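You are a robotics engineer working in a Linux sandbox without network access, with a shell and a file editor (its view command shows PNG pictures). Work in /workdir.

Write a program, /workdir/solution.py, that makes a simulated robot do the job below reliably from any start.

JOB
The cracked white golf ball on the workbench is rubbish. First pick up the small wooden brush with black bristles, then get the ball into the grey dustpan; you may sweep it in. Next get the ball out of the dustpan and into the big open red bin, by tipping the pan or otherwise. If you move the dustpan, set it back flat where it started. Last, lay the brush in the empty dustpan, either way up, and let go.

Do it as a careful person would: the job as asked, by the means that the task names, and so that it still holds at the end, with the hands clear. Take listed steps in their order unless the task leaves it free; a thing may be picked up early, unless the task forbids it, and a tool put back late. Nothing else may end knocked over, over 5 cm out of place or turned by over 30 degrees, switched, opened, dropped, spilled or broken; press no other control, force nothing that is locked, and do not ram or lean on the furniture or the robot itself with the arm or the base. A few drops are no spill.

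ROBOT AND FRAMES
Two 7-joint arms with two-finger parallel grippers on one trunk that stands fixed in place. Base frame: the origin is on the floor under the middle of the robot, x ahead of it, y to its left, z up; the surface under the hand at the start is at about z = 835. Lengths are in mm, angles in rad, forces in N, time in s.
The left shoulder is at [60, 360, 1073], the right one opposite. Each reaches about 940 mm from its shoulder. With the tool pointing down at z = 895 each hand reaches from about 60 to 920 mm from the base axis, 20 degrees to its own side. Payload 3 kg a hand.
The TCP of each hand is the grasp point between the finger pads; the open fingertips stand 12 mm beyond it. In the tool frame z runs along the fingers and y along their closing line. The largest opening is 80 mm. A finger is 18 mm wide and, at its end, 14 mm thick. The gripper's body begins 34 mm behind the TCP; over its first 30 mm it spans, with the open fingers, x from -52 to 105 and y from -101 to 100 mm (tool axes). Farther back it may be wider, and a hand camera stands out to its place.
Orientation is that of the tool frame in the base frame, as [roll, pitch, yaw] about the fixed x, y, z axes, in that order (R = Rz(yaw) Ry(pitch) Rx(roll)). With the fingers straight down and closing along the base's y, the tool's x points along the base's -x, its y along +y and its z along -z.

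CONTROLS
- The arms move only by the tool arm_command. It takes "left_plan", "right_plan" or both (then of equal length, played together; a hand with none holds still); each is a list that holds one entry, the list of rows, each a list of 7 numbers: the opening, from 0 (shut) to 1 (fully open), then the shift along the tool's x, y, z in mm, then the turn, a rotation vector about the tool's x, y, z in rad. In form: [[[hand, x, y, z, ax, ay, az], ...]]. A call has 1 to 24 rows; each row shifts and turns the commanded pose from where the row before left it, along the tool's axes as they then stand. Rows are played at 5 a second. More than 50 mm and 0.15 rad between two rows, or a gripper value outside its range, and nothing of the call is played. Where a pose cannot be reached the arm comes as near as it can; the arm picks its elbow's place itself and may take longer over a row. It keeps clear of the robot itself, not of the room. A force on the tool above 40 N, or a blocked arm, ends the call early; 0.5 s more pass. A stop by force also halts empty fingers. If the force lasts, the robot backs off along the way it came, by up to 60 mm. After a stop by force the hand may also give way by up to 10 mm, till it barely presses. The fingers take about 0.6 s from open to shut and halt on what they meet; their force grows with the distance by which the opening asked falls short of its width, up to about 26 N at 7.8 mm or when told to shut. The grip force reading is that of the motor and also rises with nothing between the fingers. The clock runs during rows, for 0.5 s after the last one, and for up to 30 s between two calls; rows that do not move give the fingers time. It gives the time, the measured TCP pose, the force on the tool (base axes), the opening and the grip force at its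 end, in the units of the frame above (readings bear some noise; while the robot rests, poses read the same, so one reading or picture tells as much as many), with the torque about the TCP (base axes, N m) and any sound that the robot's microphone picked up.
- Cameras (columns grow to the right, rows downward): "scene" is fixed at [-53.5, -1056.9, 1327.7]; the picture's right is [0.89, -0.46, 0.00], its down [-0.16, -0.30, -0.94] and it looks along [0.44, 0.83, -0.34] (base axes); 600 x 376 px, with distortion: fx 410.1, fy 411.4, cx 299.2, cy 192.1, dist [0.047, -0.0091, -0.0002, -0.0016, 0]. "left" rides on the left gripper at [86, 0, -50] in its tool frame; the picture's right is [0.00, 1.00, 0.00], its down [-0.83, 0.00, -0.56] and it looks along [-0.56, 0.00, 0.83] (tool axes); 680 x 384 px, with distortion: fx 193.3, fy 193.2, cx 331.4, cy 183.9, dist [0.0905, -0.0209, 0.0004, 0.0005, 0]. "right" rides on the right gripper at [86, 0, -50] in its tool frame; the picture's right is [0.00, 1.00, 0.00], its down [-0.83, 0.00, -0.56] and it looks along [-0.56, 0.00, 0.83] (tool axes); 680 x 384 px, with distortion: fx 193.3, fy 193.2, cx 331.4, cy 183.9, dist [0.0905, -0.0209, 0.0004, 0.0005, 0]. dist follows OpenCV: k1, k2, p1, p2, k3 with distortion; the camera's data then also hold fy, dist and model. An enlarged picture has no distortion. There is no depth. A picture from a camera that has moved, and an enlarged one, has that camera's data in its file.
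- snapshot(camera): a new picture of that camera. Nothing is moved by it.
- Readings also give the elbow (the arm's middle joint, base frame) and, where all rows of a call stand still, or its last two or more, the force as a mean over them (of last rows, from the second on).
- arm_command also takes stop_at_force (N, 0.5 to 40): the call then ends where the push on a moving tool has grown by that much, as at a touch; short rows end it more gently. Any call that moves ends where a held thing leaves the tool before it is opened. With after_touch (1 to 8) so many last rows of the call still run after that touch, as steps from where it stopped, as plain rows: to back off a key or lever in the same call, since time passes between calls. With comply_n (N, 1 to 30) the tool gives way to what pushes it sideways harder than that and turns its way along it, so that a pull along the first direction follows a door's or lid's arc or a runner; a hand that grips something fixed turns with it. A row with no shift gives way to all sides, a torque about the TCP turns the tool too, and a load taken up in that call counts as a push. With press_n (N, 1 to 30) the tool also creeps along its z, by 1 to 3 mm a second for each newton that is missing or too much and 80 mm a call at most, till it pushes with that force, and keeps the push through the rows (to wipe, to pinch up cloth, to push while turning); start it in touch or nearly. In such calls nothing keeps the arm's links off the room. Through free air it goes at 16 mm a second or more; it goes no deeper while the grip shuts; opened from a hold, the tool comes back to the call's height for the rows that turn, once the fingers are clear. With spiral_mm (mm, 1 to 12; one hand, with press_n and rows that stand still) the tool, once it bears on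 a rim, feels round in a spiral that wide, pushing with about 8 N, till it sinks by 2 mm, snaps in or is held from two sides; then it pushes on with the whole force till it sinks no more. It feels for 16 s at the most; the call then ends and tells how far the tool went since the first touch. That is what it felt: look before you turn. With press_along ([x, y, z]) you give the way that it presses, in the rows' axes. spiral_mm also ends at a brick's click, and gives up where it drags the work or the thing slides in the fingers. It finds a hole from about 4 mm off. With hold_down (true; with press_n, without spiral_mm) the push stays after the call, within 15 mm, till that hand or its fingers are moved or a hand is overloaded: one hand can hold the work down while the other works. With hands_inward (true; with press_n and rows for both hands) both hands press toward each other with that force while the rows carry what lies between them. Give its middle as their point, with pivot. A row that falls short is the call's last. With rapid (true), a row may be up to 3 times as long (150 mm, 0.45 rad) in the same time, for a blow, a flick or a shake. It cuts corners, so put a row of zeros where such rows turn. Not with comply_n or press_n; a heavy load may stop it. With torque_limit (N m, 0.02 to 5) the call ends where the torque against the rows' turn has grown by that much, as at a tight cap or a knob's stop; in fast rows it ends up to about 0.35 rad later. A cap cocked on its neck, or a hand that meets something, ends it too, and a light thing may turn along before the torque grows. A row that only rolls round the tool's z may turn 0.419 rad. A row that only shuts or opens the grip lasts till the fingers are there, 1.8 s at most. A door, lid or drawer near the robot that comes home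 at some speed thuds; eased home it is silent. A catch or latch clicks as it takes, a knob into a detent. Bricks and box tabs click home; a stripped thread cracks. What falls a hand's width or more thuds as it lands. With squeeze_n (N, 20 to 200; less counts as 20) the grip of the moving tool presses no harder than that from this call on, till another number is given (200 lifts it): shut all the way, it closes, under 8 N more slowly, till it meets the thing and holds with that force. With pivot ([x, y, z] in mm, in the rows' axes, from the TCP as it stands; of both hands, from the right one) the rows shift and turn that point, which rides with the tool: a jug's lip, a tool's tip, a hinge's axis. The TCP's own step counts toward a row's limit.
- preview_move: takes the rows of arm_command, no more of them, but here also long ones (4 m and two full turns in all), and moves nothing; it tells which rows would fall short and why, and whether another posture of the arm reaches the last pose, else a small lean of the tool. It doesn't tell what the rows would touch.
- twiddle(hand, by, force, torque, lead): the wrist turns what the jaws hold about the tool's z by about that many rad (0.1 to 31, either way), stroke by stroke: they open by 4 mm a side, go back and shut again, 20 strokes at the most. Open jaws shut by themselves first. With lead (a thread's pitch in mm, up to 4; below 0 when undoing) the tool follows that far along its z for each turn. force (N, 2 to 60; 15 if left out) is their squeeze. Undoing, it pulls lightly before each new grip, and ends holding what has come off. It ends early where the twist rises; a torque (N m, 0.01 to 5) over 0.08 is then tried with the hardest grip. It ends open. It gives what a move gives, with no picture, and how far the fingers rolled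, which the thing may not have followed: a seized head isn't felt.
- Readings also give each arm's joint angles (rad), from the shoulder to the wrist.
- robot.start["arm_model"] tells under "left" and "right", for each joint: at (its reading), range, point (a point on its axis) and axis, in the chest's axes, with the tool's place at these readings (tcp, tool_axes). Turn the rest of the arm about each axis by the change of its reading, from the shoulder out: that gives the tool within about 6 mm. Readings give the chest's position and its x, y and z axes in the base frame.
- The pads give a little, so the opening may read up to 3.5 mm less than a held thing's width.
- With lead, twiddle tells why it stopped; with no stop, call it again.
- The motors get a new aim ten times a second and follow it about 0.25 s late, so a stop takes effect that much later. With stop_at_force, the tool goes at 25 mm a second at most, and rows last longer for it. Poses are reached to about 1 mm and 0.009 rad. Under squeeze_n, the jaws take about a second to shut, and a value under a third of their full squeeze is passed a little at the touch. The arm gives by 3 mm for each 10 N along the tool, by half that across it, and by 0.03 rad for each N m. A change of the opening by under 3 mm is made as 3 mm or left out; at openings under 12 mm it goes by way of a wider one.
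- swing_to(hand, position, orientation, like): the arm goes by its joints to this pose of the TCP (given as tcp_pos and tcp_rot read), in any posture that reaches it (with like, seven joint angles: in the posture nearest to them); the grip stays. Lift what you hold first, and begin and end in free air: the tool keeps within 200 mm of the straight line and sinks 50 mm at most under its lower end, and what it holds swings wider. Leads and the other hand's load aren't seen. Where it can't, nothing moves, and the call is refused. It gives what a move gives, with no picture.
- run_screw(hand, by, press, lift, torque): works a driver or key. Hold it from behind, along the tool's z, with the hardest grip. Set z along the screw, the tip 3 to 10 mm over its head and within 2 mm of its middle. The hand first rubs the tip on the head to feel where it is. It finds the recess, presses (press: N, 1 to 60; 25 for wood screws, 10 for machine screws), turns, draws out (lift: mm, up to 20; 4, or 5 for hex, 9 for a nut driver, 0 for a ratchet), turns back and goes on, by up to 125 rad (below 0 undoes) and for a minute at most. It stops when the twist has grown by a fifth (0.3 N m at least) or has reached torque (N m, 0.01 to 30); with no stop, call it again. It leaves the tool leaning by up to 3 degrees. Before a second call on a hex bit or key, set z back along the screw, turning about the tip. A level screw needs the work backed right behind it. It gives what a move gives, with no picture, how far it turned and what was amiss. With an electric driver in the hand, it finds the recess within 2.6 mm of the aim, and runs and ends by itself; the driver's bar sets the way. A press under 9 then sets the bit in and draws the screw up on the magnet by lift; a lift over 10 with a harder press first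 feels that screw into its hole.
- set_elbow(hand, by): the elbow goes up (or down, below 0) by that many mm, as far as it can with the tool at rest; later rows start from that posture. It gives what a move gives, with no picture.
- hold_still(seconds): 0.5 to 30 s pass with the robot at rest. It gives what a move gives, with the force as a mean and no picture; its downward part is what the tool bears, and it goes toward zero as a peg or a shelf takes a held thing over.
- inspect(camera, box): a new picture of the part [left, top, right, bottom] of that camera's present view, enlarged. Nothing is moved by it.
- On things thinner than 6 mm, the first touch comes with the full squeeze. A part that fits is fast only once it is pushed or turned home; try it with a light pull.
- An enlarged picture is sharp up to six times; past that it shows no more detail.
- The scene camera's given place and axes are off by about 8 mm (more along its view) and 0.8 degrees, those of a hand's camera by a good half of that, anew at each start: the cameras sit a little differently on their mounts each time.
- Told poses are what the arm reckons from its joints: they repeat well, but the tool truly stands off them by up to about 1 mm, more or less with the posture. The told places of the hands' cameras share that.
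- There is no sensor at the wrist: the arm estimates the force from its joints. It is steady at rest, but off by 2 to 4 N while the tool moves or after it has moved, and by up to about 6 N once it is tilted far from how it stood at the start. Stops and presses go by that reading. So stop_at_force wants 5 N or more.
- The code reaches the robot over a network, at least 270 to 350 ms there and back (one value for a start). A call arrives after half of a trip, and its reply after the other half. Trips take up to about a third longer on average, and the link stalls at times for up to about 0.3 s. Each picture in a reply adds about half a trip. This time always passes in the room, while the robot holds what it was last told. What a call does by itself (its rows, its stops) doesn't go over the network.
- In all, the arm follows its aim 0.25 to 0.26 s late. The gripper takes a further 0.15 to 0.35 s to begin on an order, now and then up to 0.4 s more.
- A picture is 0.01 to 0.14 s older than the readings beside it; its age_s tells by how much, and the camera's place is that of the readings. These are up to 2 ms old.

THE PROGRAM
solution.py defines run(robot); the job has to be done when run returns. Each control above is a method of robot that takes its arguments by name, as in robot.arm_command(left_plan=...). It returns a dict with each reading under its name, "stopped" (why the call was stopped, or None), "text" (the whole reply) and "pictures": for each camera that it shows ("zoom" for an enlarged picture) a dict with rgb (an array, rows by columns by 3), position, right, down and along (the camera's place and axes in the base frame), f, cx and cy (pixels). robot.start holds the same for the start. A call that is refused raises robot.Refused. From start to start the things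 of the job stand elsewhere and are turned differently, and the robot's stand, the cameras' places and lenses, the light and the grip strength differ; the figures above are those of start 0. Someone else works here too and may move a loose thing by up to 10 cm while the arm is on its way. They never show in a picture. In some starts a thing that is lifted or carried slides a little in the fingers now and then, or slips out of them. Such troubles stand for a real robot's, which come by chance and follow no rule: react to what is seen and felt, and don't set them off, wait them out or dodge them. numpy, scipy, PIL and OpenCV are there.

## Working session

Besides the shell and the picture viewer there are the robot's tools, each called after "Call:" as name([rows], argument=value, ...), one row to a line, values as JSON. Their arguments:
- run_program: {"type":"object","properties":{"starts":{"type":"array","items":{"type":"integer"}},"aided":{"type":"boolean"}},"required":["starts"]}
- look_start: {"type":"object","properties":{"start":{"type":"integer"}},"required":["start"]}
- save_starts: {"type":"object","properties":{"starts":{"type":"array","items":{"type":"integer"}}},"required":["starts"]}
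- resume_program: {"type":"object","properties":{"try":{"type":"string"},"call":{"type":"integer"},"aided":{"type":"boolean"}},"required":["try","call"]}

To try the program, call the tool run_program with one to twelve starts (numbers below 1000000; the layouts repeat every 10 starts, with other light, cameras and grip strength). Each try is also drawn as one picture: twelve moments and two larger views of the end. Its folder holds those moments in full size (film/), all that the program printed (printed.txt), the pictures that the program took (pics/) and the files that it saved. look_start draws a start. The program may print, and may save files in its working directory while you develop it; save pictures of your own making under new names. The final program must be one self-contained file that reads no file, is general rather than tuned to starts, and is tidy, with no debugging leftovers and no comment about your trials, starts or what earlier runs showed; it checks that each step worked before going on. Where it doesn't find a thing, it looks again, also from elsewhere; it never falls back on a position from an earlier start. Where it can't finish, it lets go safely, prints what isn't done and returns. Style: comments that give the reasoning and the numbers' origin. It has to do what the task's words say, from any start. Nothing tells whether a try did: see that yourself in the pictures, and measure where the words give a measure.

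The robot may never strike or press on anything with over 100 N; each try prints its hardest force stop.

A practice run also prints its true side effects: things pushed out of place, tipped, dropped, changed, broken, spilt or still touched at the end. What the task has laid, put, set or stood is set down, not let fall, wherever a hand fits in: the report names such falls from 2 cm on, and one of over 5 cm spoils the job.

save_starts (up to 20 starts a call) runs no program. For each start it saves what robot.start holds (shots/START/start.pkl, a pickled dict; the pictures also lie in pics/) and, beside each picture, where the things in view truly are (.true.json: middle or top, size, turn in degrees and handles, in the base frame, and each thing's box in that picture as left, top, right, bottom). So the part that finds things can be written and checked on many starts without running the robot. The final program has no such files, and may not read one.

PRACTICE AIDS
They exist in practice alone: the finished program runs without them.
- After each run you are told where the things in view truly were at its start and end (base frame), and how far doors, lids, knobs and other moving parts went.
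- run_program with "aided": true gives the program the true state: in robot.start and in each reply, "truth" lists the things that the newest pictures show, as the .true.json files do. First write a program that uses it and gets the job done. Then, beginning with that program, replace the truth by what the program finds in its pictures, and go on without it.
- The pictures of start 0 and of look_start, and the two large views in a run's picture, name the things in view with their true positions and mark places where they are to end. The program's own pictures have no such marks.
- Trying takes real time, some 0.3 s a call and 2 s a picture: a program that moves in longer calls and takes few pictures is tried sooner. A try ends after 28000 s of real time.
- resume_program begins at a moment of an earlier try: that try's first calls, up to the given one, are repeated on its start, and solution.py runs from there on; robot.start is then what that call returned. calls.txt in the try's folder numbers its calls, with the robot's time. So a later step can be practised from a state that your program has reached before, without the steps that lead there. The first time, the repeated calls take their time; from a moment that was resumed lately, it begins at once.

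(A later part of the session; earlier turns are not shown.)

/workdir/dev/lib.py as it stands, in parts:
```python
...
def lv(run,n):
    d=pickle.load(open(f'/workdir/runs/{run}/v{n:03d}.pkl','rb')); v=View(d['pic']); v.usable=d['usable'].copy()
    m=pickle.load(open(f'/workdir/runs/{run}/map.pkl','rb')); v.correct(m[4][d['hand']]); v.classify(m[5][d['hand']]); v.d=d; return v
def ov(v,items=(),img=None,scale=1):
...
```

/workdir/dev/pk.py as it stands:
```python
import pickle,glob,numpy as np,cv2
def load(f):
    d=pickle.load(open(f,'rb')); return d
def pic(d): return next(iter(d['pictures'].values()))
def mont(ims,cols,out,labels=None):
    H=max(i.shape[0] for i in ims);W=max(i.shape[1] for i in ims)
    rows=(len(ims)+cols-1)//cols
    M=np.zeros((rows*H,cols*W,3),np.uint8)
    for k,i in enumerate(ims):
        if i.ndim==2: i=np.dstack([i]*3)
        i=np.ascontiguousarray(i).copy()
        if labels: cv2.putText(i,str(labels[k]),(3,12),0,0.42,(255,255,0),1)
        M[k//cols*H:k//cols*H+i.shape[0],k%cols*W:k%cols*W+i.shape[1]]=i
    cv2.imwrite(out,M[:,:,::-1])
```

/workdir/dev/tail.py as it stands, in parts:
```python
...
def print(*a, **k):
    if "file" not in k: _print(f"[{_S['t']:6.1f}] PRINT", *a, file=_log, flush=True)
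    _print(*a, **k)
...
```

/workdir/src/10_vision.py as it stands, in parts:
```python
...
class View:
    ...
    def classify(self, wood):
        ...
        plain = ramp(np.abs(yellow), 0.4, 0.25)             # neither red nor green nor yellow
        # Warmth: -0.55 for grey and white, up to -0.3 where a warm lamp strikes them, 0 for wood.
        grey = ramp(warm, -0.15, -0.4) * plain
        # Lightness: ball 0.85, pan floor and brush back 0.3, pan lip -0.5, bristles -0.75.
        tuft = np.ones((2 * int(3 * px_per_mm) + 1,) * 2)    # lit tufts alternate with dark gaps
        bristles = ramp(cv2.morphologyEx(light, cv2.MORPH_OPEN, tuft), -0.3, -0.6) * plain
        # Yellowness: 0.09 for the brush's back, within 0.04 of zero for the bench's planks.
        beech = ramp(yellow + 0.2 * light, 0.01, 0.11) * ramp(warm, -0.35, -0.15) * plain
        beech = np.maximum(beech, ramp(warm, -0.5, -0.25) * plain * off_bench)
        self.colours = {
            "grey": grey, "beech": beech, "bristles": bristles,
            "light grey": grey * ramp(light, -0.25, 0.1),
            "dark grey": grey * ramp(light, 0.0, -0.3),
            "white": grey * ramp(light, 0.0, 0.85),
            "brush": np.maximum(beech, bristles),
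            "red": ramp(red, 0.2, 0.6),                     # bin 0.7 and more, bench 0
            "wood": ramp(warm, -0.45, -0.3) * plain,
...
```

```bash
cd /workdir && sed -n 1,420p src/30_job.py
```

```text
# ---------------------------------------------------------------- the job

# Survey poses of the left hand, mirrored for the right: (x, y, z, yaw, pitch). They are over
# 300 mm above the bench and differ in place and turn, as the calibration needs.
SURVEY = [(450, 300, 1250, 0, 0.25), (520, 230, 1150, -0.9, 0), (470, 120, 1140, -0.45, 0.45),
          (480, 400, 1200, 0.9, 0.3), (520, 330, 1160, 0, 0.6)]
HOVER = 145     # a look from this far over a thing takes in 130 mm all round it
NEAR = 60       # from here the way is straight, and fingers and load still clear the pan's walls
CELL = 10       # of the bench's map
TRIES = 12      # of each step; a slip uses up one

# The least quality of fit that tells a thing from its look-alikes (true fits give 0.6 to 0.9,
# look-alikes up to 0.35). Where a thing is already known to lie, FAMILIAR times that will do.
SURE = {BALL: 0.45, BRUSH: 0.5, PAN: 0.45, BIN: 0.45}
FAMILIAR = 0.67
PLAIN = 0.68    # a brush that fits this well lies as assumed; one that leans gives up to 0.55
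SLIDE = [12, 12, 0, 0.2, 0, 0]          # the freedom of a fit for a thing that rests flat
TUMBLE = [12, 12, 12, 0.2, 0.3, 0.4]    # and for one that may lean on something

# Attitudes (height, yaw, pitch, roll), in steps that move a thing's ends by about its own step.
HALF_TURN = np.arange(0, np.pi, 0.15)
FLAT = {BALL: grid([BALL_RADIUS], [0], [0], [0]),
        BRUSH: grid([19], HALF_TURN, [0], [0]),
        PAN: grid([0], np.arange(0, 2 * np.pi, 0.2), [0], [0]),
        BIN: grid([0], np.arange(0, 2 * np.pi, 0.2), [0], [0])}
# A fall may leave the brush on a side (at 85 degrees, as the bristles are narrower than the
# back), on its back, or leaning on a wall of the pan by an end or by an edge.
ROLLS = [-1.48, 1.48, np.pi]
FALLEN = [(grid([21], HALF_TURN, [0], ROLLS), SLIDE),
          (grid([42], HALF_TURN, [-0.35, 0.35], [0]), TUMBLE),
          (grid([35], HALF_TURN, [0], [-2.4, -0.7, 0.7, 2.4]), TUMBLE),
          (grid([42], HALF_TURN, [-0.35, 0.35], ROLLS), TUMBLE)]

# What the opening may read with the thing well held: the pads give by up to 3.5 mm, and the
# brush is 46 mm wide, or 38 mm on its side.
WIDTHS = {BALL: (38, 45), BRUSH: (32, 50)}
# Where things are set down, and a cost. In the pan midway between comb and ridge, or nearer the
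# lip if the hand needs the room. It fits in the bin only with its body in the middle, which
# puts the TCP 26.5 mm to one side.
SPOTS = {PAN: [(12, 0, 0, 0), (40, 0, 0, 5)], BIN: [(-26.5, 6, 0, 0), (26.5, 6, 0, 0)]}
# Straight ways into the pan, square to its walls; at the back midway between handle and side.
LANES = [np.linspace([*start, 0], [12, y, 0], 12) for start, y in
         (((12, 230), 0), ((12, -230), 0), ((230, 0), 0), ((-300, 67), 67), ((-300, -67), -67))]


def apart(shape, a, b):
    """About how far the thing's ends lie apart in these two poses."""
    turn = wrap(a[3] - b[3], np.pi if shape is BRUSH else 2 * np.pi)
    return np.linalg.norm(a[:3] - b[:3]) + abs(turn) * shape.corners[:, 0].max()


class Job:
    def __init__(self, robot):
        self.robot, self.arms = robot, Arms(robot)
        self.mount, self.wood = {}, {}          # per camera
        self.at = {}                            # the last known pose of each thing
        self.hand = {}                          # which hand takes the ball, which the brush
        self.clutter = np.empty((0, 3))
        self.free_cells = self.free_radius = None

    # ------------------------------------------------------------ seeing

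    def picture(self, hand, margin=5):
        """A new view, with the hand's own fingers, body and load masked out."""
        view = View(self.robot.snapshot(camera=hand)["pictures"][hand])
        view.correct(self.mount.get(hand, np.zeros(6)))
        pose, half, load = self.arms.pose(hand), self.arms.opening(hand) / 2, self.arms.load[hand]
        for side in (-1, 1):
            view.hide(to_base(pose, grid([-10, 10], [side * half, side * (half + 18)], [-12, 34])), margin)
        if load:
            view.hide(to_base(pose, load.corners), 2 * margin)
        # The body's near edge runs across the picture; the fingers' links stand out just above it.
        view.usable[int(view.project(to_base(pose, [[-33, 0, 34]]))[0, 1]) - 12:] = 0
        return view

    def look(self, hand):
        view = self.picture(hand)
        view.classify(self.wood[hand])
        return view

    def inside(self, vessel, points):
        _, low, high = FLOORS[vessel]
        local = to_local(self.at[vessel], points)[..., :2]
        return ((local > low) & (local < high)).all(-1)

    def ground(self, points):
        """The height of what a thing at each of these points would rest on."""
        return BENCH + sum(self.inside(vessel, points) * FLOORS[vessel][0]
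                           for vessel in FLOORS if vessel in self.at)

    def places(self, shape, reach=np.inf):
        """Where to seek a thing: within the arms' reach, and this near to its last place."""
        places = grid(np.arange(200, 900, shape.step), np.arange(-850, 850, shape.step), [BENCH])
        if shape in self.at:
            places = places[np.linalg.norm(places[:, :2] - self.at[shape][:2], axis=1) < reach]
        if shape not in FLOORS:
            places[:, 2] = self.ground(places)
        return places

    def spot(self, shape, views, reach, sure):
        """Seek a thing in the views, lying as usual or as last seen; note it if found.
        It takes several views to tell other ways of lying apart."""
        seeds = [self.at[shape]] if shape in self.at else []
        places = self.places(shape, reach)
        pose, quality = find(shape, views, places, FLAT[shape], SLIDE, seeds)
        for attitudes, freedom in FALLEN:
            if shape is BRUSH and len(views) > 1 and quality < PLAIN:
                pose, quality = max((pose, quality), find(shape, views, places, attitudes, freedom),
                                    key=lambda fit: fit[1])
        if shape is BALL and quality > 0 and self.ground(pose[:3]) > BENCH:
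            sure = SURE[BALL] * FAMILIAR    # the vessels shade it, but hold no look-alike
        if quality >= sure:
            self.at[shape] = pose
        return quality >= sure

    def tour(self, hand, offset, take):
        """Pictures from the survey poses, shifted by this much."""
        views = []
        for x, y, z, yaw, pitch in SURVEY:
            self.travel(hand, [x - offset, SIDE[hand] * (y + offset), z - offset, SIDE[hand] * yaw, pitch, 0])
            views.append(take(hand))
        return views

    def survey(self):
        """Calibrate both cameras, find the four things and map the rest of the bench."""
        for hand in SIDE:
            self.park(hand)
        views = []
        for offset in (0, 40, -40):
            for hand in SIDE:
                if hand in self.mount:
                    views += self.tour(hand, offset, self.look)
                    continue
                # Until the mount is known, the fingers may show 25 px from where they should.
                new = self.tour(hand, offset, lambda camera: self.picture(camera, margin=25))
                mount = calibrate(new)
                if mount is not None:
                    self.mount[hand], self.wood[hand] = mount, new[0].wood_tones()
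                    for view in new:
                        view.classify(self.wood[hand])
                    views += new
            # Ball and brush are small from here; they get a closer look before they are touched.
            if len(self.mount) == 2 and all(
                    self.spot(shape, views, np.inf, SURE[shape] * (1 if shape in FLOORS else FAMILIAR))
                    for shape in (BIN, PAN, BRUSH, BALL)):
                self.map_bench(views)
                self.hand[BALL], self.hand[BRUSH] = sorted(SIDE, key=lambda h: -SIDE[h] * self.at[BIN][1])
                return
        raise Trouble("could not find all of ball, brush, dustpan and bin")

    def map_bench(self, views):
        """Map the free wood, and the clutter: whatever no view can see wood through."""
        for view in views:
            for shape, corners in [*((shape, shape.corners) for shape in self.at), (PAN, PAN_HANDLE)]:
                if shape is not BRUSH:      # its place will be free once it is picked up
                    view.hide(to_base(self.at[shape], corners))
        xs, ys, zs = np.arange(150, 1000, CELL), np.arange(-950, 950, CELL), BENCH + np.arange(0, 160, CELL)
        points = np.stack(np.meshgrid(xs, ys, zs, indexing="ij"), -1)
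        seen, wood = np.array([view.sample([view.colours["wood"]], points) for view in views]).swapaxes(0, 1)
        votes, voters = (seen * wood > 0.5).sum(0), seen.sum(0)
        # The bench is the largest stretch that most views call wood; a warm-lit floor fools a few.
        parts, _ = label(binary_opening((votes > 0.6 * voters)[..., 0], iterations=2))
        bench = parts == np.bincount(parts[parts > 0], minlength=2).argmax()
        behind_edge = np.cumsum(bench, axis=0) > 3
        solid = (votes == 0) & (voters >= 2) & behind_edge[..., None]
        self.clutter = points[np.logical_and.accumulate(solid, axis=2)]
        self.free_cells = points[..., 0, :][bench]
        self.free_radius = CELL * distance_transform_edt(bench)[bench]

    def locate(self, shape, hand):
        """Find a thing that is about to be used or checked, widening the search as needed."""
        for attempt in range(3):
            x, y, z = self.at[shape][:3]
            z += shape.corners[:, 2].max() + HOVER + 50 * attempt
            easy = easy_yaw(hand, [x, y])
            along = easy + wrap(self.at[shape][3] - easy, np.pi)
            if shape is BALL:
                along = np.clip(self.arms.pose(hand)[3], easy - 2, easy + 2)
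            # First from above and along it; then also at a slant from two sides, which gives depth.
            views = []
            for stances in ([(z, along, 0)], [(z + 30, easy - 0.8, 0.3), (z + 30, easy + 0.8, 0.3)]):
                for stance in stances:
                    self.travel(hand, self.arms.clear_of(hand, np.r_[x, y, stance, 0], self.obstacles()))
                    views.append(self.look(hand))
                if self.spot(shape, views, 250, PLAIN if shape is BRUSH and len(views) == 1 else SURE[shape]):
                    return
            self.make_room(hand)
            views = [view for camera in SIDE if not self.arms.load[camera]
                     for view in self.tour(camera, 20 * attempt, self.look)]
            if views:
                self.spot(shape, views, np.inf, SURE[shape] * FAMILIAR)
        raise Trouble(f"could not find the {shape.name}")

    def note_below(self, shape, pose):
        """A thing that has left the hand at this pose is first sought right under it."""
        height = self.ground(pose[:3]) + FLAT[shape][0, 0]
        self.at[shape] = np.r_[pose[:2], height, pose[3] * (shape is BRUSH), 0, 0]

    # ------------------------------------------------------------ moving

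    def lying(self):
        held = [load.shape for load in self.arms.load.values() if load]
        return [shape for shape in self.at if shape not in held]

    def obstacles(self, but=None, clutter_up_to=np.inf):
        return np.vstack([self.clutter[self.clutter[:, 2] <= BENCH + clutter_up_to],
                          *(to_base(self.at[shape], RIMS[shape]) for shape in self.lying() if shape is not but)])

    def travel(self, hand, goal):
        self.arms.travel(hand, unwind(hand, np.array(goal, float)), self.obstacles())

    def park(self, hand):
        x, y, z, yaw, pitch = SURVEY[0]
        self.travel(hand, [x, SIDE[hand] * y, z, yaw, pitch, 0])

    def resting(self, hand, x, y, yaw):
        """The hand's pose at which its load would rest level on the ground at this place."""
        load = self.arms.load[hand]
        pose = np.array([x, y, 0, yaw, load.pitch, 0])
        corners = to_base(pose, load.corners)
        pose[:3] += [*(pose[:2] - corners[:, :2].mean(0)), self.ground(pose[:3]) - corners[:, 2].min()]
        return pose

    def free_place(self, hand, beyond=-np.inf):
        """A resting pose on open bench nearby, at least this far out on the hand's own side."""
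        pose = self.arms.pose(hand)
        cost = (0.1 * np.linalg.norm(self.free_cells[:, :2] - pose[:2], axis=1)
                - np.minimum(self.free_radius, 110)         # half the brush, and room to tumble
                + 2 * np.maximum(beyond - SIDE[hand] * self.free_cells[:, 1], 0))
        x, y, _ = self.free_cells[cost.argmin()]
        easy = easy_yaw(hand, [x, y])
        return self.resting(hand, x, y, np.clip(pose[3], easy - 2, easy + 2))

    def make_room(self, hand):
        """Get a hand out of the other's way; with a load it waits low over open bench."""
        if not self.arms.load[hand]:
            self.park(hand)
            return
        # Each hand reaches up to 146 mm sideways from its TCP.
        beyond = 330 + max(SIDE[hand] * self.at[shape][1] for shape in self.lying() if shape is not BIN)
        self.travel(hand, self.arms.clear_of(hand, raised(self.free_place(hand, beyond), 45), self.obstacles()))

    def choose(self, shape, options):
        """Of (pose, opening, cost) for handling a thing, the one in reach that best weighs
        room against cost. A cost of 1 is worth 1 mm of room."""
        hand, ranked = self.hand[shape], []
        present = self.arms.pose(hand)[3]
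        # The map gives only an upper bound of the clutter's height, so its top counts for less.
        certain = self.obstacles(but=shape, clutter_up_to=30)
        for pose, opening, cost in options:
            pose, boxes = unwind(hand, pose), hand_boxes(opening)
            lowest = min(to_base(pose, grid(*zip(*box)))[:, 2].min() for box in boxes)
            # Room past 12 mm gains nothing; over the ground, whose height is known, 5 mm will do.
            room = min(clearance(certain, pose, boxes), lowest - self.ground(pose[:3]) + 7, 12)
            strain = abs(pose[3] - easy_yaw(hand, pose))
            if strain < 2.2 and room > -3:      # the boxes are a little larger than the hand
                room += 0.15 * np.clip(clearance(self.clutter, pose, boxes), -12, 12)
                ranked.append((cost - room + 0.8 * strain + 0.5 * abs(pose[3] - present), pose, opening))
        for _, pose, opening in sorted(ranked, key=lambda option: option[0])[:12]:
            if self.arms.can_reach(hand, [shifted(pose, [0, 0, NEAR]), pose]):
                return pose, opening
        if self.arms.load[hand]:
            self.withdraw(hand)     # so that the next try can take it another way
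        raise Trouble(f"the {hand} hand has no room to handle the {shape.name}")

    # ------------------------------------------------------------ handling

    def plan_grasp(self, shape):
        """The hand's pose and opening for taking the thing where it was last seen."""
        pose = self.at[shape]
        long_axis, upward = axes(pose)[:, 0], axes(pose)[2, 2]
        if shape is BALL:
            middle, turns = pose[:3] + [0, 0, 1], [(yaw, 0) for yaw in np.arange(0, 2 * np.pi, np.pi / 12)]
        else:           # across the wooden back, whose middle is 10 mm off the brush's
            middle = pose[:3] + [0, 0, 10 * upward]
            turns = [(np.arctan2(y, x), -np.arcsin(z)) for x, y, z in (long_axis, -long_axis)]
        # For room the hand may lean, grip higher, open less, or grip the brush off its middle.
        offsets, lean_cost = ([0], 10) if shape is BALL else ([0, -20, 20, -40, 40], 20)
        options = [(shifted(np.r_[middle + offset * long_axis, yaw, slope + lean, 0], [0, 0, higher]), opening,
                    lean_cost * abs(lean) + 0.5 * higher + 0.1 * (OPEN - opening) + 0.15 * abs(offset))
                   for yaw, slope in turns for lean in (0, -0.2, 0.2, 0.4, 0.6)
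                   for higher in (0, 4, 8) for opening in (OPEN, 64, 54) for offset in offsets]
        return self.choose(shape, options)

    def pick(self, shape):
        """Take up a thing that has just been located."""
        hand, before = self.hand[shape], None
        # Someone may be moving it just now: go down only when two close looks agree.
        for _ in range(10):
            grasp, opening = self.plan_grasp(shape)
            near = shifted(grasp, [0, 0, NEAR])
            self.travel(hand, near)
            if not self.spot(shape, [self.look(hand)], 130, SURE[shape] * FAMILIAR):
                raise Trouble(f"lost sight of the {shape.name}")
            if before is not None and apart(shape, before, self.at[shape]) < 4:
                break
            before = self.at[shape]
        else:
            raise Trouble(f"the {shape.name} does not lie still")
        if opening < OPEN:
            self.arms.grip(hand, opening)
        if not self.arms.move(hand, [grasp], step=3, feel=8):     # slowly, as a stop comes late
            self.arms.grip(hand, 0)
            narrowest, widest = WIDTHS[shape]
            if narrowest < self.arms.opening(hand) < widest:
                held = pose_in(grasp, self.at[shape])
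                held[5] = np.pi / 2 * np.round(held[5] / (np.pi / 2))       # the pads square it up
                pitch = 0 if shape is BALL else -held[4] * np.cos(held[3])
                self.arms.load[hand] = Load(shape, held, to_base(held, shape.corners), pitch)
            else:
                self.arms.grip(hand, opening)
        self.arms.move(hand, [near], step=10)
        if not self.arms.load[hand]:
            raise Trouble(f"the fingers missed the {shape.name}")

    def set_down(self, hand, goal, opening):
        """Lower the load from above until it touches, let go and rise. If it is stopped on
        the way it stays in the hand, and False is given."""
        above, load = self.arms.pose(hand), self.arms.load[hand]
        # The last part goes slowly, and begins high enough for a load that has sagged.
        # At the latest it ends where the fingertips would touch.
        if not self.arms.move(hand, [raised(goal, 22)], step=10, feel=10):
            self.arms.move(hand, [np.r_[goal[:2], self.ground(goal[:3]) + 13, goal[3:]]], step=2, feel=6)
        down = self.arms.pose(hand)[2] < goal[2] + 30
        if down:
            self.arms.load[hand] = None
            self.at[load.shape] = pose_from(goal, load.pose if load.shape is BRUSH else np.zeros(6))
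            self.arms.grip(hand, opening)
        self.arms.move(hand, [above], step=15)
        return down

    def unmoved(self, vessel, hand):
        """One close view is less exact than the survey; it only tells if the vessel is still there."""
        pose, quality = refine(vessel, [self.look(hand)], self.at[vessel], SLIDE)
        return quality > SURE[vessel] * FAMILIAR and apart(vessel, pose, self.at[vessel]) < 12

    def enter_pan(self, hand, goal):
        """Carry the brush over the wall end first. Should it slip there, the fingers can get at
        both its sides, which they could not if it lay along the wall."""
        here = self.arms.pose(hand)
        entry, lane = min(((point, lane) for lane in (to_base(self.at[PAN], lane) for lane in LANES)
                           for point in lane), key=lambda way: np.linalg.norm(way[0][:2] - here[:2]))
        x, y, _ = lane[-1] - lane[0]
        wanted = 0.9 * goal[3] + 0.1 * easy_yaw(hand, goal)     # of two equal turns, the easier
        yaw = wanted + wrap(np.arctan2(y, x) - wanted, np.pi)
        self.travel(hand, self.arms.clear_of(hand, np.r_[entry[:2], here[2], yaw, goal[4:]], self.obstacles()))
        self.travel(hand, np.r_[lane[-1, :2], goal[2], yaw, goal[4:]])

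    def put(self, shape, vessel):
        """Set the held thing down on the vessel's floor."""
        hand = self.hand[shape]
        for just_located in (False, True, True):
            pose = self.at[vessel]
            # The brush fits across the pan; for the ball the hand may stand any way.
            turns = np.arange(8) * np.pi / 4 if shape is BALL else [-np.pi / 2, np.pi / 2]
            options = [(self.resting(hand, *to_base(pose, spot)[:2], pose[3] + turn), OPEN, cost)
                       for *spot, cost in SPOTS[vessel] for turn in turns]
            goal, opening = self.choose(shape, options)
            above = raised(goal, vessel.corners[:, 2].max() + 25)
            if shape is BRUSH and not self.inside(PAN, self.arms.pose(hand)[:3]):
                self.enter_pan(hand, above)
            self.travel(hand, above)
            if (just_located or self.unmoved(vessel, hand)) and self.set_down(hand, goal, opening):
                return
            self.locate(vessel, hand)
        raise Trouble(f"could not set the {shape.name} down in the {vessel.name}")

    def tip_over(self):
        """Roll a brush that lies on a side onto its back: the shut fingertips push on the bristles,
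        along the arc that these take round the back's lower edge, so that nothing has to slide."""
        hand, pose = self.hand[BRUSH], self.at[BRUSH]
        ahead = unit(axes(pose)[:, 2] * [1, 1, 0])
        # The arc starts 42 mm behind that edge and 35 mm up; past 45 degrees the brush falls by itself.
        edge = np.r_[pose[:2], self.ground(pose[:3])] + 19 * ahead
        tcp = edge - 14 * ahead + [0, 0, 12]        # the TCP's offset from the fingertip's edge
        arc = [tcp + np.hypot(42, 35) * (np.sin(turn) * ahead + [0, 0, np.cos(turn)])
               for turn in np.arctan2(-42, 35) + np.linspace(0, 1, 6)]
        start, _ = self.choose(BRUSH, [(np.r_[arc[0], pose[3] + turn, 0, 0], 0, 0) for turn in (0, np.pi)])
        self.travel(hand, raised(start, NEAR))
        self.arms.grip(hand, 0)
        self.arms.move(hand, [np.r_[point, start[3:]] for point in arc], step=4, feel=10)
        self.arms.move(hand, [raised(self.arms.pose(hand), NEAR)], step=10)

    def lies_in(self, shape, vessel):
        pose = self.at[shape]
        if shape is BALL:
            return self.inside(vessel, pose[:3])
        flat = abs(axes(pose)[2, 2]) > 0.97     # within 14 degrees, either way up
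        return flat and self.inside(vessel, to_base(pose, shape.corners)).all()

    # ------------------------------------------------------------ the steps

    def take_brush(self):
        hand = self.hand[BRUSH]
        if not self.arms.load[hand]:
            self.make_room(self.hand[BALL])
            self.locate(BRUSH, hand)
            self.pick(BRUSH)
        self.make_room(hand)

    def deliver(self, shape, vessel):
        """Bring a thing into a vessel, from the hand or from wherever it lies, and see it there."""
        hand, other = self.hand[shape], self.hand[BRUSH if shape is BALL else BALL]
        self.make_room(other)
        if not self.arms.load[hand]:
            self.locate(shape, hand)
            # The ball may get there in any way; a brush that fell in has yet to be laid there.
            if shape is BALL and self.lies_in(shape, vessel):
                return
            self.pick(shape)
        self.put(shape, vessel)
        self.locate(shape, hand)
        if shape is BRUSH and abs(axes(self.at[shape])[2, 1]) > 0.97:
            self.tip_over()
            self.locate(shape, hand)
        if not self.lies_in(shape, vessel):
            raise Trouble(f"the {shape.name} does not lie in the {vessel.name}")
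```

```bash
cd /workdir && sed -n 420,470p src/30_job.py; echo ------; cat dev/tail.py; echo ------; cat dev/drops.py; echo -----; cat dev/regress.py; echo ----; cat dev/lib.py; echo ----; cat dev/t_j.py; ls runs
```

```text
    def ball_to_pan(self):
        if not any(self.arms.load.values()):    # the brush comes first, also after a slip
            self.take_brush()
        self.deliver(BALL, PAN)

    def persist(self, step):
        """Try a step until it works. Each try begins by looking at how things now stand."""
        for _ in range(TRIES):
            try:
                step()
                return True
            except (Trouble, self.robot.Refused) as trouble:
                print(f"Trouble: {trouble}")
                if isinstance(trouble, Slip):
                    self.note_below(trouble.shape, trouble.pose)
        return False

    def withdraw(self, hand):
        """Set down what the hand still holds on open bench, and raise it clear."""
        if self.arms.load[hand]:
            goal = self.free_place(hand)
            self.travel(hand, raised(goal, NEAR))
            if not self.set_down(hand, goal, OPEN):
                raise Trouble("found no free place to let go")
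        self.park(hand)


def run(robot):
    job = Job(robot)
    steps = [("find the things", job.survey),
             ("pick up the brush", job.take_brush),
             ("get the ball into the dustpan", job.ball_to_pan),
             ("get the ball into the bin", lambda: job.deliver(BALL, BIN)),
             ("lay the brush in the dustpan", lambda: job.deliver(BRUSH, PAN))]
    while steps and job.persist(steps[0][1]):
        steps.pop(0)
    for hand in SIDE:
        job.persist(lambda: job.withdraw(hand))
    print("Not done: " + "; ".join(name for name, _ in steps) if steps else "The job is done.")
------


# ================= development harness (not part of the final file)
import pickle as _pk, time as _tm
np.set_printoptions(precision=1, suppress=True, linewidth=200)
_log = open("dev.log", "w")
_S = {"truth": {}, "n": 0, "t": 0, "job": None}
def _say(*a):
    print(f"[{_S['t']:6.1f}]", *a, file=_log, flush=True)
def _truth(r):
    for t in r.get("truth") or []:
        a = np.radians(t.get("yaw", 0))
        if t["name"] == "dustpan":
            c = np.array(t["top"][:2]) if "top" in t else np.array(t["centre"][:2]) + 38 * np.array([np.cos(a), np.sin(a)])
            _S["truth"]["dustpan"] = np.array([*c, 835, a, 0, 0])
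        for k, n in (("ball", "cracked golf ball"), ("brush", "shoe brush"), ("bin", "red bin")):
            if t["name"] == n:
                _S["truth"][k] = np.array([*t["centre"][:2], 835 if k == "bin" else t["centre"][2], a, t.get("tilt", 0), 0])
class _Spy:
    def __init__(s, r): s.r = r; s.start = r.start; s.Refused = r.Refused
    def preview_move(s, **k):
        r = s.r.preview_move(**k)
        if "every row" not in r["text"]: _say("  preview", r["text"][:150])
        return r
    def arm_command(s, **k):
        r = s.r.arm_command(**k); _S["t"] = r["time_s"]
        h = "left" if "left_plan" in k else "right"
        _say("  cmd", h, len(k[h + "_plan"][0]), k.get("stop_at_force", ""), np.array(r[h + "_tcp_pos"]), "op", r["left_opening"], r["right_opening"], "F", np.array(r[h + "_ft_force"]), (r["stopped"] or "")[:70])
        return r
    def snapshot(s, camera):
        r = s.r.snapshot(camera=camera); _truth(r); _S["pic"] = r["pictures"][camera]; return r
_picture = Job.picture
def _pic(self, hand, margin=5):
    v = _picture(self, hand, margin); v.n = _S["n"]; _S["n"] += 1
    if SAVE: _pk.dump(dict(pic=_S["pic"], hand=hand, usable=v.usable, pose=self.arms.pose(hand), T=dict(_S["truth"]), mount=self.mount.get(hand), wood=self.wood.get(hand), at={k.name: p for k, p in self.at.items()}, load=bool(self.arms.load[hand])), open(f"v{v.n:03d}.pkl", "wb"))
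    return v
Job.picture = _pic
def _rep(kind, shape, views, p, q, t0):
    T = _S["truth"].get(shape.name); e = ""
    if p is not None and T is not None:
        e = f"err {(p - T)[:3]} {np.degrees(wrap(p[3] - T[3], np.pi)) * (shape is not BALL):.1f} tilt {T[4]}"
    _say(kind, shape.name, f"v{views[0].n}-{views[-1].n}", None if p is None else np.r_[p[:3], np.degrees(p[3:])], f"q={q:.2f}", e, f"{_tm.process_time() - t0:.1f}s")
_find, _refine = find, refine
def find(shape, views, *a, **k):
    t0 = _tm.process_time(); _S["in"] = True; p, q = _find(shape, views, *a, **k); _S["in"] = False; _rep("FIND", shape, views, p, q, t0); return p, q
def refine(shape, views, *a):
    t0 = _tm.process_time(); p, q = _refine(shape, views, *a)
    if not _S.get("in"): _rep("REFINE", shape, views, p, q, t0)
    return p, q
_choose = Job.choose
def _ch(self, shape, options):
    obstacles = self.obstacles(shape, 30); p, o = _choose(self, shape, options); _say("CHOOSE", shape.name, np.r_[p[:3], np.degrees(p[3:])], o, "room %.1f" % clearance(obstacles, p, hand_boxes(o))); return p, o
Job.choose = _ch
_map = Job.map_bench
def _mp(self, views):
    _map(self, views); _pk.dump((self.clutter, self.free_cells, self.free_radius, {k.name: p for k, p in self.at.items()}, self.mount, self.wood), open("map.pkl", "wb")); _say("MOUNT", {h: m[:3] for h, m in self.mount.items()})
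Job.map_bench = _mp
_print = print
def print(*a, **k):
    if "file" not in k: _print(f"[{_S['t']:6.1f}] PRINT", *a, file=_log, flush=True)
    _print(*a, **k)
_run = run
SAVE = True
def run(robot):
    _run(_Spy(robot))
------

# ---- dev: provoked drops of the brush on its way into the pan
_rng = np.random.default_rng()
_D = {"armed": None}
_cmd = _Spy.arm_command
def _dropping(s, **k):
    d = _D["armed"]
    if d and "right_plan" in k and k["right_plan"][0][0][0] == 0 and "stop_at_force" not in k and _S["job"].arms.load["right"]:
        job = _S["job"]; pose = job.arms.pose("right"); rows = k["right_plan"][0]
        for i, row in enumerate(rows):
            pose = pose_of(to_base(pose, FLIP @ row[1:4]), axes(pose) @ Rotation.from_rotvec(FLIP @ row[4:]).as_matrix())
            if np.linalg.norm(pose[:2] - to_base(job.at[PAN], [12, 0, 0])[:2]) < d:
                rows = [list(r) for r in rows[:i + 4]]
                rows += [[0.0] * 7] * (i + 4 - len(rows)) if i + 4 <= 24 else []
                for r in rows[i:]: r[0] = 1.0
                _D["armed"] = None; _say("DROP at", d)
                r = dict(_cmd(s, right_plan=[rows])); r["stopped"] = "(right hand): the held thing left"
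                return r
    return _cmd(s, **k)
_Spy.arm_command = _dropping
def run(robot):
    job = _S["job"] = Job(_Spy(robot))
    job.persist(job.survey)
    for k in range(ROUNDS):
        if not job.persist(job.take_brush): print("FAILED take"); break
        _D["armed"] = int(_rng.uniform(*RANGE))
        ok = job.persist(lambda: job.deliver(BRUSH, PAN))
        T = _S["truth"]["brush"]
        print("round", k, "ok" if ok else "FAILED", to_local(_S["truth"]["dustpan"], T[:3]), "tilt", T[4], "pan", _S["truth"]["dustpan"][:2])
    for hand in SIDE: job.persist(lambda: job.withdraw(hand))
ROUNDS, RANGE = 4, (90, 290)
-----
# usage: regress.py vision_file out.pkl ; refits every logged true fit from its logged pose
import sys,re,pickle,glob,os
os.environ['OMP_NUM_THREADS']='1'
exec(open('dev/lib.py').read().replace("open(f'/workdir/src/{_f}.py')","open(sys.argv[1] if _f=='10_vision' else f'/workdir/src/{_f}.py')"))
cv2.setNumThreads(1)
def one(run):
    run=os.path.basename(run); res={}; cache={}
    for line in open(f'runs/{run}/dev.log'):
        m=re.search(r'(FIND|REFINE) (\w+) v(\d+)-(\d+) \[(.*?)\] q=(\S+) err \[(.*?)\] (\S+) tilt (\S+)',line)
        if not m: continue
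        name,a,b=m[2],int(m[3]),int(m[4]); p=np.array(m[5].split(),float); p[3:]=np.radians(p[3:]); e=np.array(m[7].split(),float); tilt=float(m[9])
        if b>60 or np.abs(e[:2]).max()>8: continue
        vs=[cache.setdefault(n,None) or cache.__setitem__(n,lv(run,n)) or cache[n] for n in range(a,b+1)]
        T=vs[-1].d['T'][name]; kind=''
        if name=='brush':
            if tilt>80 and tilt<90 and abs(abs(p[5])-1.5)<0.3: p[2]=T[2]; p[4]=0; p[5]=np.sign(p[5])*1.48; kind='side'
            elif tilt>1: continue
        at=vs[-1].d['at']
        if name in('ball','brush') and 'dustpan' in at:
            for ves in (PAN,BIN):
                l=to_local(at[ves.name],T[:3])[:2]
                if ((l>FLOORS[ves][1])&(l<FLOORS[ves][2])).all(): kind+=' in '+ves.name
        z=vs[0].d['pose'][2]
        kind+=' survey' if len(vs)>5 else ' multi' if len(vs)>1 else ' loaded' if vs[0].d['load'] else ' near' if z<960 else ' hover'
        q=refine(SH[name],vs,p,SLIDE); res[(run,name,a,b,kind)]=(q[1],np.linalg.norm((q[0]-T)[:2]))
    return res
if __name__=='__main__':
    from multiprocessing import Pool
    runs=[r for r in sorted(glob.glob('runs/0[01]*')) if os.path.exists(r+'/map.pkl') and os.path.basename(r)>='008' and r!='runs/012_start35']
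    res={}
    for r in Pool(os.cpu_count()).map(one,runs): res.update(r)
    pickle.dump(res,open(sys.argv[2],'wb'))
    for k in sorted({(k[1],k[4]) for k in res}):
        a=np.array([v for kk,v in res.items() if (kk[1],kk[4])==k]); print(f"{k[0]+k[1]:32s} n={len(a):3d} q min {a[:,0].min():.2f} p10 {np.percentile(a[:,0],10):.2f} med {np.median(a[:,0]):.2f}  err med {np.median(a[:,1]):.1f} max {a[:,1].max():.1f}")
----
import sys,pickle,glob,os,time
sys.path.insert(0,'/workdir/dev')
from pk import mont
for _f in ('10_vision','20_motion','30_job'): exec(open(f'/workdir/src/{_f}.py').read())
np.set_printoptions(precision=1,suppress=True,linewidth=200)
SH={s.name:s for s in (BALL,BRUSH,PAN,BIN)}
def lv(run,n):
    d=pickle.load(open(f'/workdir/runs/{run}/v{n:03d}.pkl','rb')); v=View(d['pic']); v.usable=d['usable'].copy()
    m=pickle.load(open(f'/workdir/runs/{run}/map.pkl','rb')); v.correct(m[4][d['hand']]); v.classify(m[5][d['hand']]); v.d=d; return v
def ov(v,items=(),img=None,scale=1):
    im=np.asarray(v.d['pic']['rgb']) if img is None else img
    if im.ndim==2: im=np.dstack([(np.clip(im,0,1)*255).astype(np.uint8)]*3)
    im=im.copy(); im[v.usable==0]//=2
    if scale!=1: im=cv2.resize(im,None,fx=scale,fy=scale,interpolation=cv2.INTER_CUBIC)
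    for sh,p,c in items:
        _,l,n=sh.outline(to_local(p,v.eye)[None])
        for u in v.project(to_base(p,l)): cv2.circle(im,tuple(((u+0.5)*scale-0.5).round().astype(int).tolist()),1,c,-1)
    return im
def mapimg(run):
    cl,fc,fr,at,_,_=pickle.load(open(f'/workdir/runs/{run}/map.pkl','rb'))
    im=np.zeros((85,190,3),np.uint8); ij=lambda p:(np.clip(((1000-p[:,0])/10).astype(int)-1,0,84),np.clip(((950-p[:,1])/10).astype(int)-1,0,189))
    i,j=ij(fc); im[i,j]=np.c_[60+fr,40+fr*0.6,0*fr].clip(0,255)
    cl=cl[np.argsort(cl[:,2])]; i,j=ij(cl); h=cl[:,2]-835; im[i,j]=np.where((h<25)[:,None],[0,0,255],np.where((h<55)[:,None],[0,255,0],np.where((h<100)[:,None],[255,255,0],[255,0,0])))
    for k,p in at.items(): i,j=ij(to_base(p,RIMS[SH[k]])); im[i,j]=255
    return cv2.resize(im,None,fx=3.5,fy=3.5,interpolation=cv2.INTER_NEAREST)
def remap(run):
    m=pickle.load(open(f'/workdir/runs/{run}/map.pkl','rb')); j=Job.__new__(Job); j.at={SH[k]:p for k,p in m[3].items()}
    j.map_bench([lv(run,n) for n in range(10)]); pickle.dump((j.clutter,j.free_cells,j.free_radius,*m[3:]),open(f'/workdir/runs/{run}/map.pkl','wb'))
----
exec(open('dev/lib.py').read())
from PIL import Image
r=pickle.load(open('/tmp/r_new.pkl','rb'))
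worst=sorted([(v[0],k) for k,v in r.items() if k[4]==' in dustpan hover' and k[1]=='brush'])[:2]+sorted([(v[0],k) for k,v in r.items() if k[4]==' near' and k[1]=='brush'])[:1]
print(worst)
cases=[(k[0],k[2]) for _,k in worst]+[('012_start39',39),('010_start29',44)]
rows=[]
for run,n in cases:
    v=lv(run,n)
    rows.append(np.hstack([cv2.resize(im[:300,90:590],None,fx=.8,fy=.8,interpolation=cv2.INTER_AREA) for im in (ov(v),ov(v,(),v.colours['beech']),ov(v,(),v.colours['bristles']))]))
Image.fromarray(np.vstack(rows)).save('v/g.png')
002_start0
003_start0
004_start0
005_start0
005_start1
005_start10
005_start11
005_start12
005_start2
005_start3
005_start4
005_start5
005_start6
005_start7
005_start8
005_start9
006_start0
007_start0
008_start1
008_start11
008_start12
008_start2
008_start3
008_start4
008_start5
008_start6
008_start7
008_start8
008_start9
009_start13
009_start15
009_start18
009_start8
010_start20
010_start21
010_start22
010_start23
010_start24
010_start25
010_start26
010_start27
010_start28
010_start29
011_start0
012_start30
012_start35
012_start36
012_start39
```

View /workdir/start0/pics/000_scene.png

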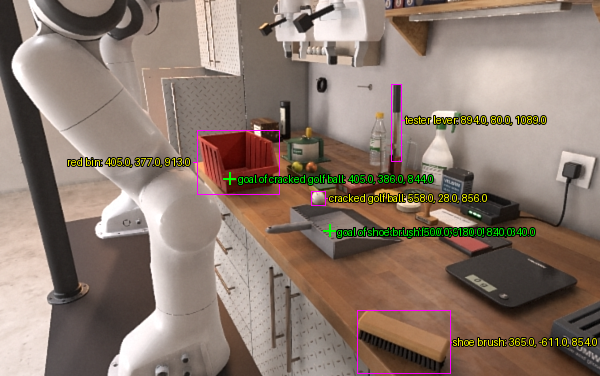

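```bash
cd /workdir && nproc && cp src/10_vision.py /tmp/vis_a.py && 
sed 's/ramp(warm, -0.5, -0.25) \* plain \* off_bench/ramp(warm, -0.42, -0.2) * plain * off_bench/' src/10_vision.py > /tmp/vis_b.py &&
sed 's/ramp(warm, -0.5, -0.25) \* plain \* off_bench/ramp(warm, -0.35, -0.15) * plain * off_bench/' src/10_vision.py > /tmp/vis_c.py &&
for v in old a b c; do echo == $v; python dev/regress.py /tmp/vis_$v.py /tmp/r_$v.pkl | grep brush; done
```

```text
2
== old
brush hover                      n= 53 q min 0.63 p10 0.75 med 0.82  err med 1.6 max 3.0
brush in dustpan hover           n= 44 q min 0.78 p10 0.86 med 0.92  err med 1.7 max 2.6
brush in dustpan near            n= 24 q min 0.87 p10 0.88 med 0.93  err med 2.1 max 4.0
brush multi                      n=  1 q min 0.68 p10 0.68 med 0.68  err med 2.0 max 2.0
brush near                       n=108 q min 0.41 p10 0.60 med 0.81  err med 1.6 max 8.1
brush survey                     n= 28 q min 0.69 p10 0.71 med 0.82  err med 1.1 max 2.4
brushside in dustpan hover       n=  8 q min 0.40 p10 0.40 med 0.45  err med 3.1 max 3.8
brushside in dustpan multi       n=  6 q min 0.18 p10 0.19 med 0.21  err med 1.6 max 3.4
brushside in dustpan near        n=  4 q min 0.44 p10 0.44 med 0.45  err med 2.6 max 2.8
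brushside in dustpan survey      n=  1 q min 0.43 p10 0.43 med 0.43  err med 3.1 max 3.1
brushside multi                  n=  4 q min 0.54 p10 0.54 med 0.63  err med 1.1 max 1.5
brushside near                   n=  8 q min 0.63 p10 0.64 med 0.69  err med 1.6 max 3.7
== a
brush hover                      n= 53 q min 0.63 p10 0.73 med 0.82  err med 1.5 max 3.0
brush in dustpan hover           n= 44 q min 0.49 p10 0.51 med 0.70  err med 0.9 max 2.1
brush in dustpan near            n= 24 q min 0.46 p10 0.62 med 0.83  err med 1.4 max 1.8
brush multi                      n=  1 q min 0.67 p10 0.67 med 0.67  err med 1.9 max 1.9
brush near                       n=108 q min 0.40 p10 0.61 med 0.80  err med 1.7 max 8.1
brush survey                     n= 28 q min 0.58 p10 0.66 med 0.77  err med 1.2 max 2.6
brushside in dustpan hover       n=  8 q min 0.82 p10 0.82 med 0.83  err med 2.1 max 2.8
brushside in dustpan multi       n=  6 q min 0.73 p10 0.76 med 0.80  err med 2.0 max 2.1
brushside in dustpan near        n=  4 q min 0.66 p10 0.66 med 0.68  err med 2.1 max 2.5
brushside in dustpan survey      n=  1 q min 0.84 p10 0.84 med 0.84  err med 1.5 max 1.5
brushside multi                  n=  4 q min 0.53 p10 0.53 med 0.62  err med 1.1 max 1.3
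brushside near                   n=  8 q min 0.61 p10 0.63 med 0.67  err med 1.5 max 3.6
== b
brush hover                      n= 53 q min 0.63 p10 0.73 med 0.82  err med 1.5 max 3.0
brush in dustpan hover           n= 44 q min 0.81 p10 0.86 med 0.94  err med 1.1 max 1.9
brush in dustpan near            n= 24 q min 0.76 p10 0.82 med 0.89  err med 1.4 max 2.0
brush multi                      n=  1 q min 0.67 p10 0.67 med 0.67  err med 1.9 max 1.9
brush near                       n=108 q min 0.40 p10 0.61 med 0.80  err med 1.7 max 8.1
brush survey                     n= 28 q min 0.57 p10 0.66 med 0.78  err med 1.2 max 2.6
brushside in dustpan hover       n=  8 q min 0.80 p10 0.80 med 0.83  err med 2.0 max 2.6
brushside in dustpan multi       n=  6 q min 0.64 p10 0.69 med 0.75  err med 1.6 max 1.7
brushside in dustpan near        n=  4 q min 0.66 p10 0.67 med 0.68  err med 2.2 max 2.4
brushside in dustpan survey      n=  1 q min 0.80 p10 0.80 med 0.80  err med 1.6 max 1.6
brushside multi                  n=  4 q min 0.53 p10 0.53 med 0.62  err med 1.1 max 1.3
brushside near                   n=  8 q min 0.61 p10 0.63 med 0.67  err med 1.5 max 3.6
== c
brush hover                      n= 53 q min 0.63 p10 0.73 med 0.82  err med 1.5 max 3.0
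brush in dustpan hover           n= 44 q min 0.80 p10 0.89 med 0.95  err med 1.2 max 2.5
brush in dustpan near            n= 24 q min 0.86 p10 0.87 med 0.90  err med 1.5 max 2.1
brush multi                      n=  1 q min 0.67 p10 0.67 med 0.67  err med 1.9 max 1.9
brush near                       n=108 q min 0.40 p10 0.61 med 0.80  err med 1.7 max 8.1
brush survey                     n= 28 q min 0.57 p10 0.66 med 0.78  err med 1.2 max 2.6
brushside in dustpan hover       n=  8 q min 0.74 p10 0.76 med 0.79  err med 2.1 max 2.5
brushside in dustpan multi       n=  6 q min 0.51 p10 0.55 med 0.62  err med 1.1 max 1.7
brushside in dustpan near        n=  4 q min 0.64 p10 0.65 med 0.66  err med 2.1 max 2.3
brushside in dustpan survey      n=  1 q min 0.73 p10 0.73 med 0.73  err med 1.7 max 1.7
brushside multi                  n=  4 q min 0.53 p10 0.53 med 0.62  err med 1.1 max 1.3
brushside near                   n=  8 q min 0.61 p10 0.63 med 0.67  err med 1.5 max 3.6
```

```bash
cd /workdir && cp /tmp/vis_b.py src/10_vision.py && cat > dev/t_k.py <<'E'
exec(open('dev/lib.py').read())
from PIL import Image
r=pickle.load(open('/tmp/r_b.pkl','rb')); o=pickle.load(open('/tmp/r_old.pkl','rb'))
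worst=sorted([(round(v[0],2),round(o[k][0],2),k) for k,v in r.items() if k[4]==' survey' and k[1]=='brush'])[:5]
print(*worst,sep='\n')
w2=sorted([(round(v[0],2),round(o[k][0],2),k) for k,v in r.items() if k[4]==' near' and k[1]=='brush'])[:8]
print(*w2,sep='\n')
run=worst[0][2][0]
cases=[(run,5),(run,6),(run,9),(w2[0][2][0],w2[0][2][2])]
rows=[]
for run,n in cases:
    v=lv(run,n)
    rows.append(np.hstack([cv2.resize(im[:320],None,fx=.65,fy=.65,interpolation=cv2.INTER_AREA) for im in (ov(v),ov(v,(),v.colours['beech']),ov(v,(),v.colours['bristles']))]))
Image.fromarray(np.vstack(rows)).save('v/g.png')
E
python dev/t_k.py
```

```text
(np.float64(0.57), np.float64(0.71), ('009_start8', 'brush', 0, 9, ' survey'))
(np.float64(0.6), np.float64(0.73), ('010_start20', 'brush', 0, 9, ' survey'))
(np.float64(0.61), np.float64(0.73), ('012_start30', 'brush', 0, 9, ' survey'))
(np.float64(0.68), np.float64(0.69), ('010_start27', 'brush', 0, 9, ' survey'))
(np.float64(0.69), np.float64(0.7), ('008_start8', 'brush', 0, 9, ' survey'))
(np.float64(0.4), np.float64(0.41), ('012_start30', 'brush', 11, 11, ' near'))
(np.float64(0.5), np.float64(0.55), ('010_start27', 'brush', 12, 12, ' near'))
(np.float64(0.51), np.float64(0.56), ('010_start27', 'brush', 11, 11, ' near'))
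(np.float64(0.53), np.float64(0.57), ('008_start7', 'brush', 11, 11, ' near'))
(np.float64(0.55), np.float64(0.53), ('008_start7', 'brush', 12, 12, ' near'))
(np.float64(0.55), np.float64(0.55), ('008_start2', 'brush', 11, 11, ' near'))
(np.float64(0.57), np.float64(0.57), ('008_start2', 'brush', 12, 12, ' near'))
(np.float64(0.57), np.float64(0.6), ('012_start36', 'brush', 19, 19, ' near'))
```

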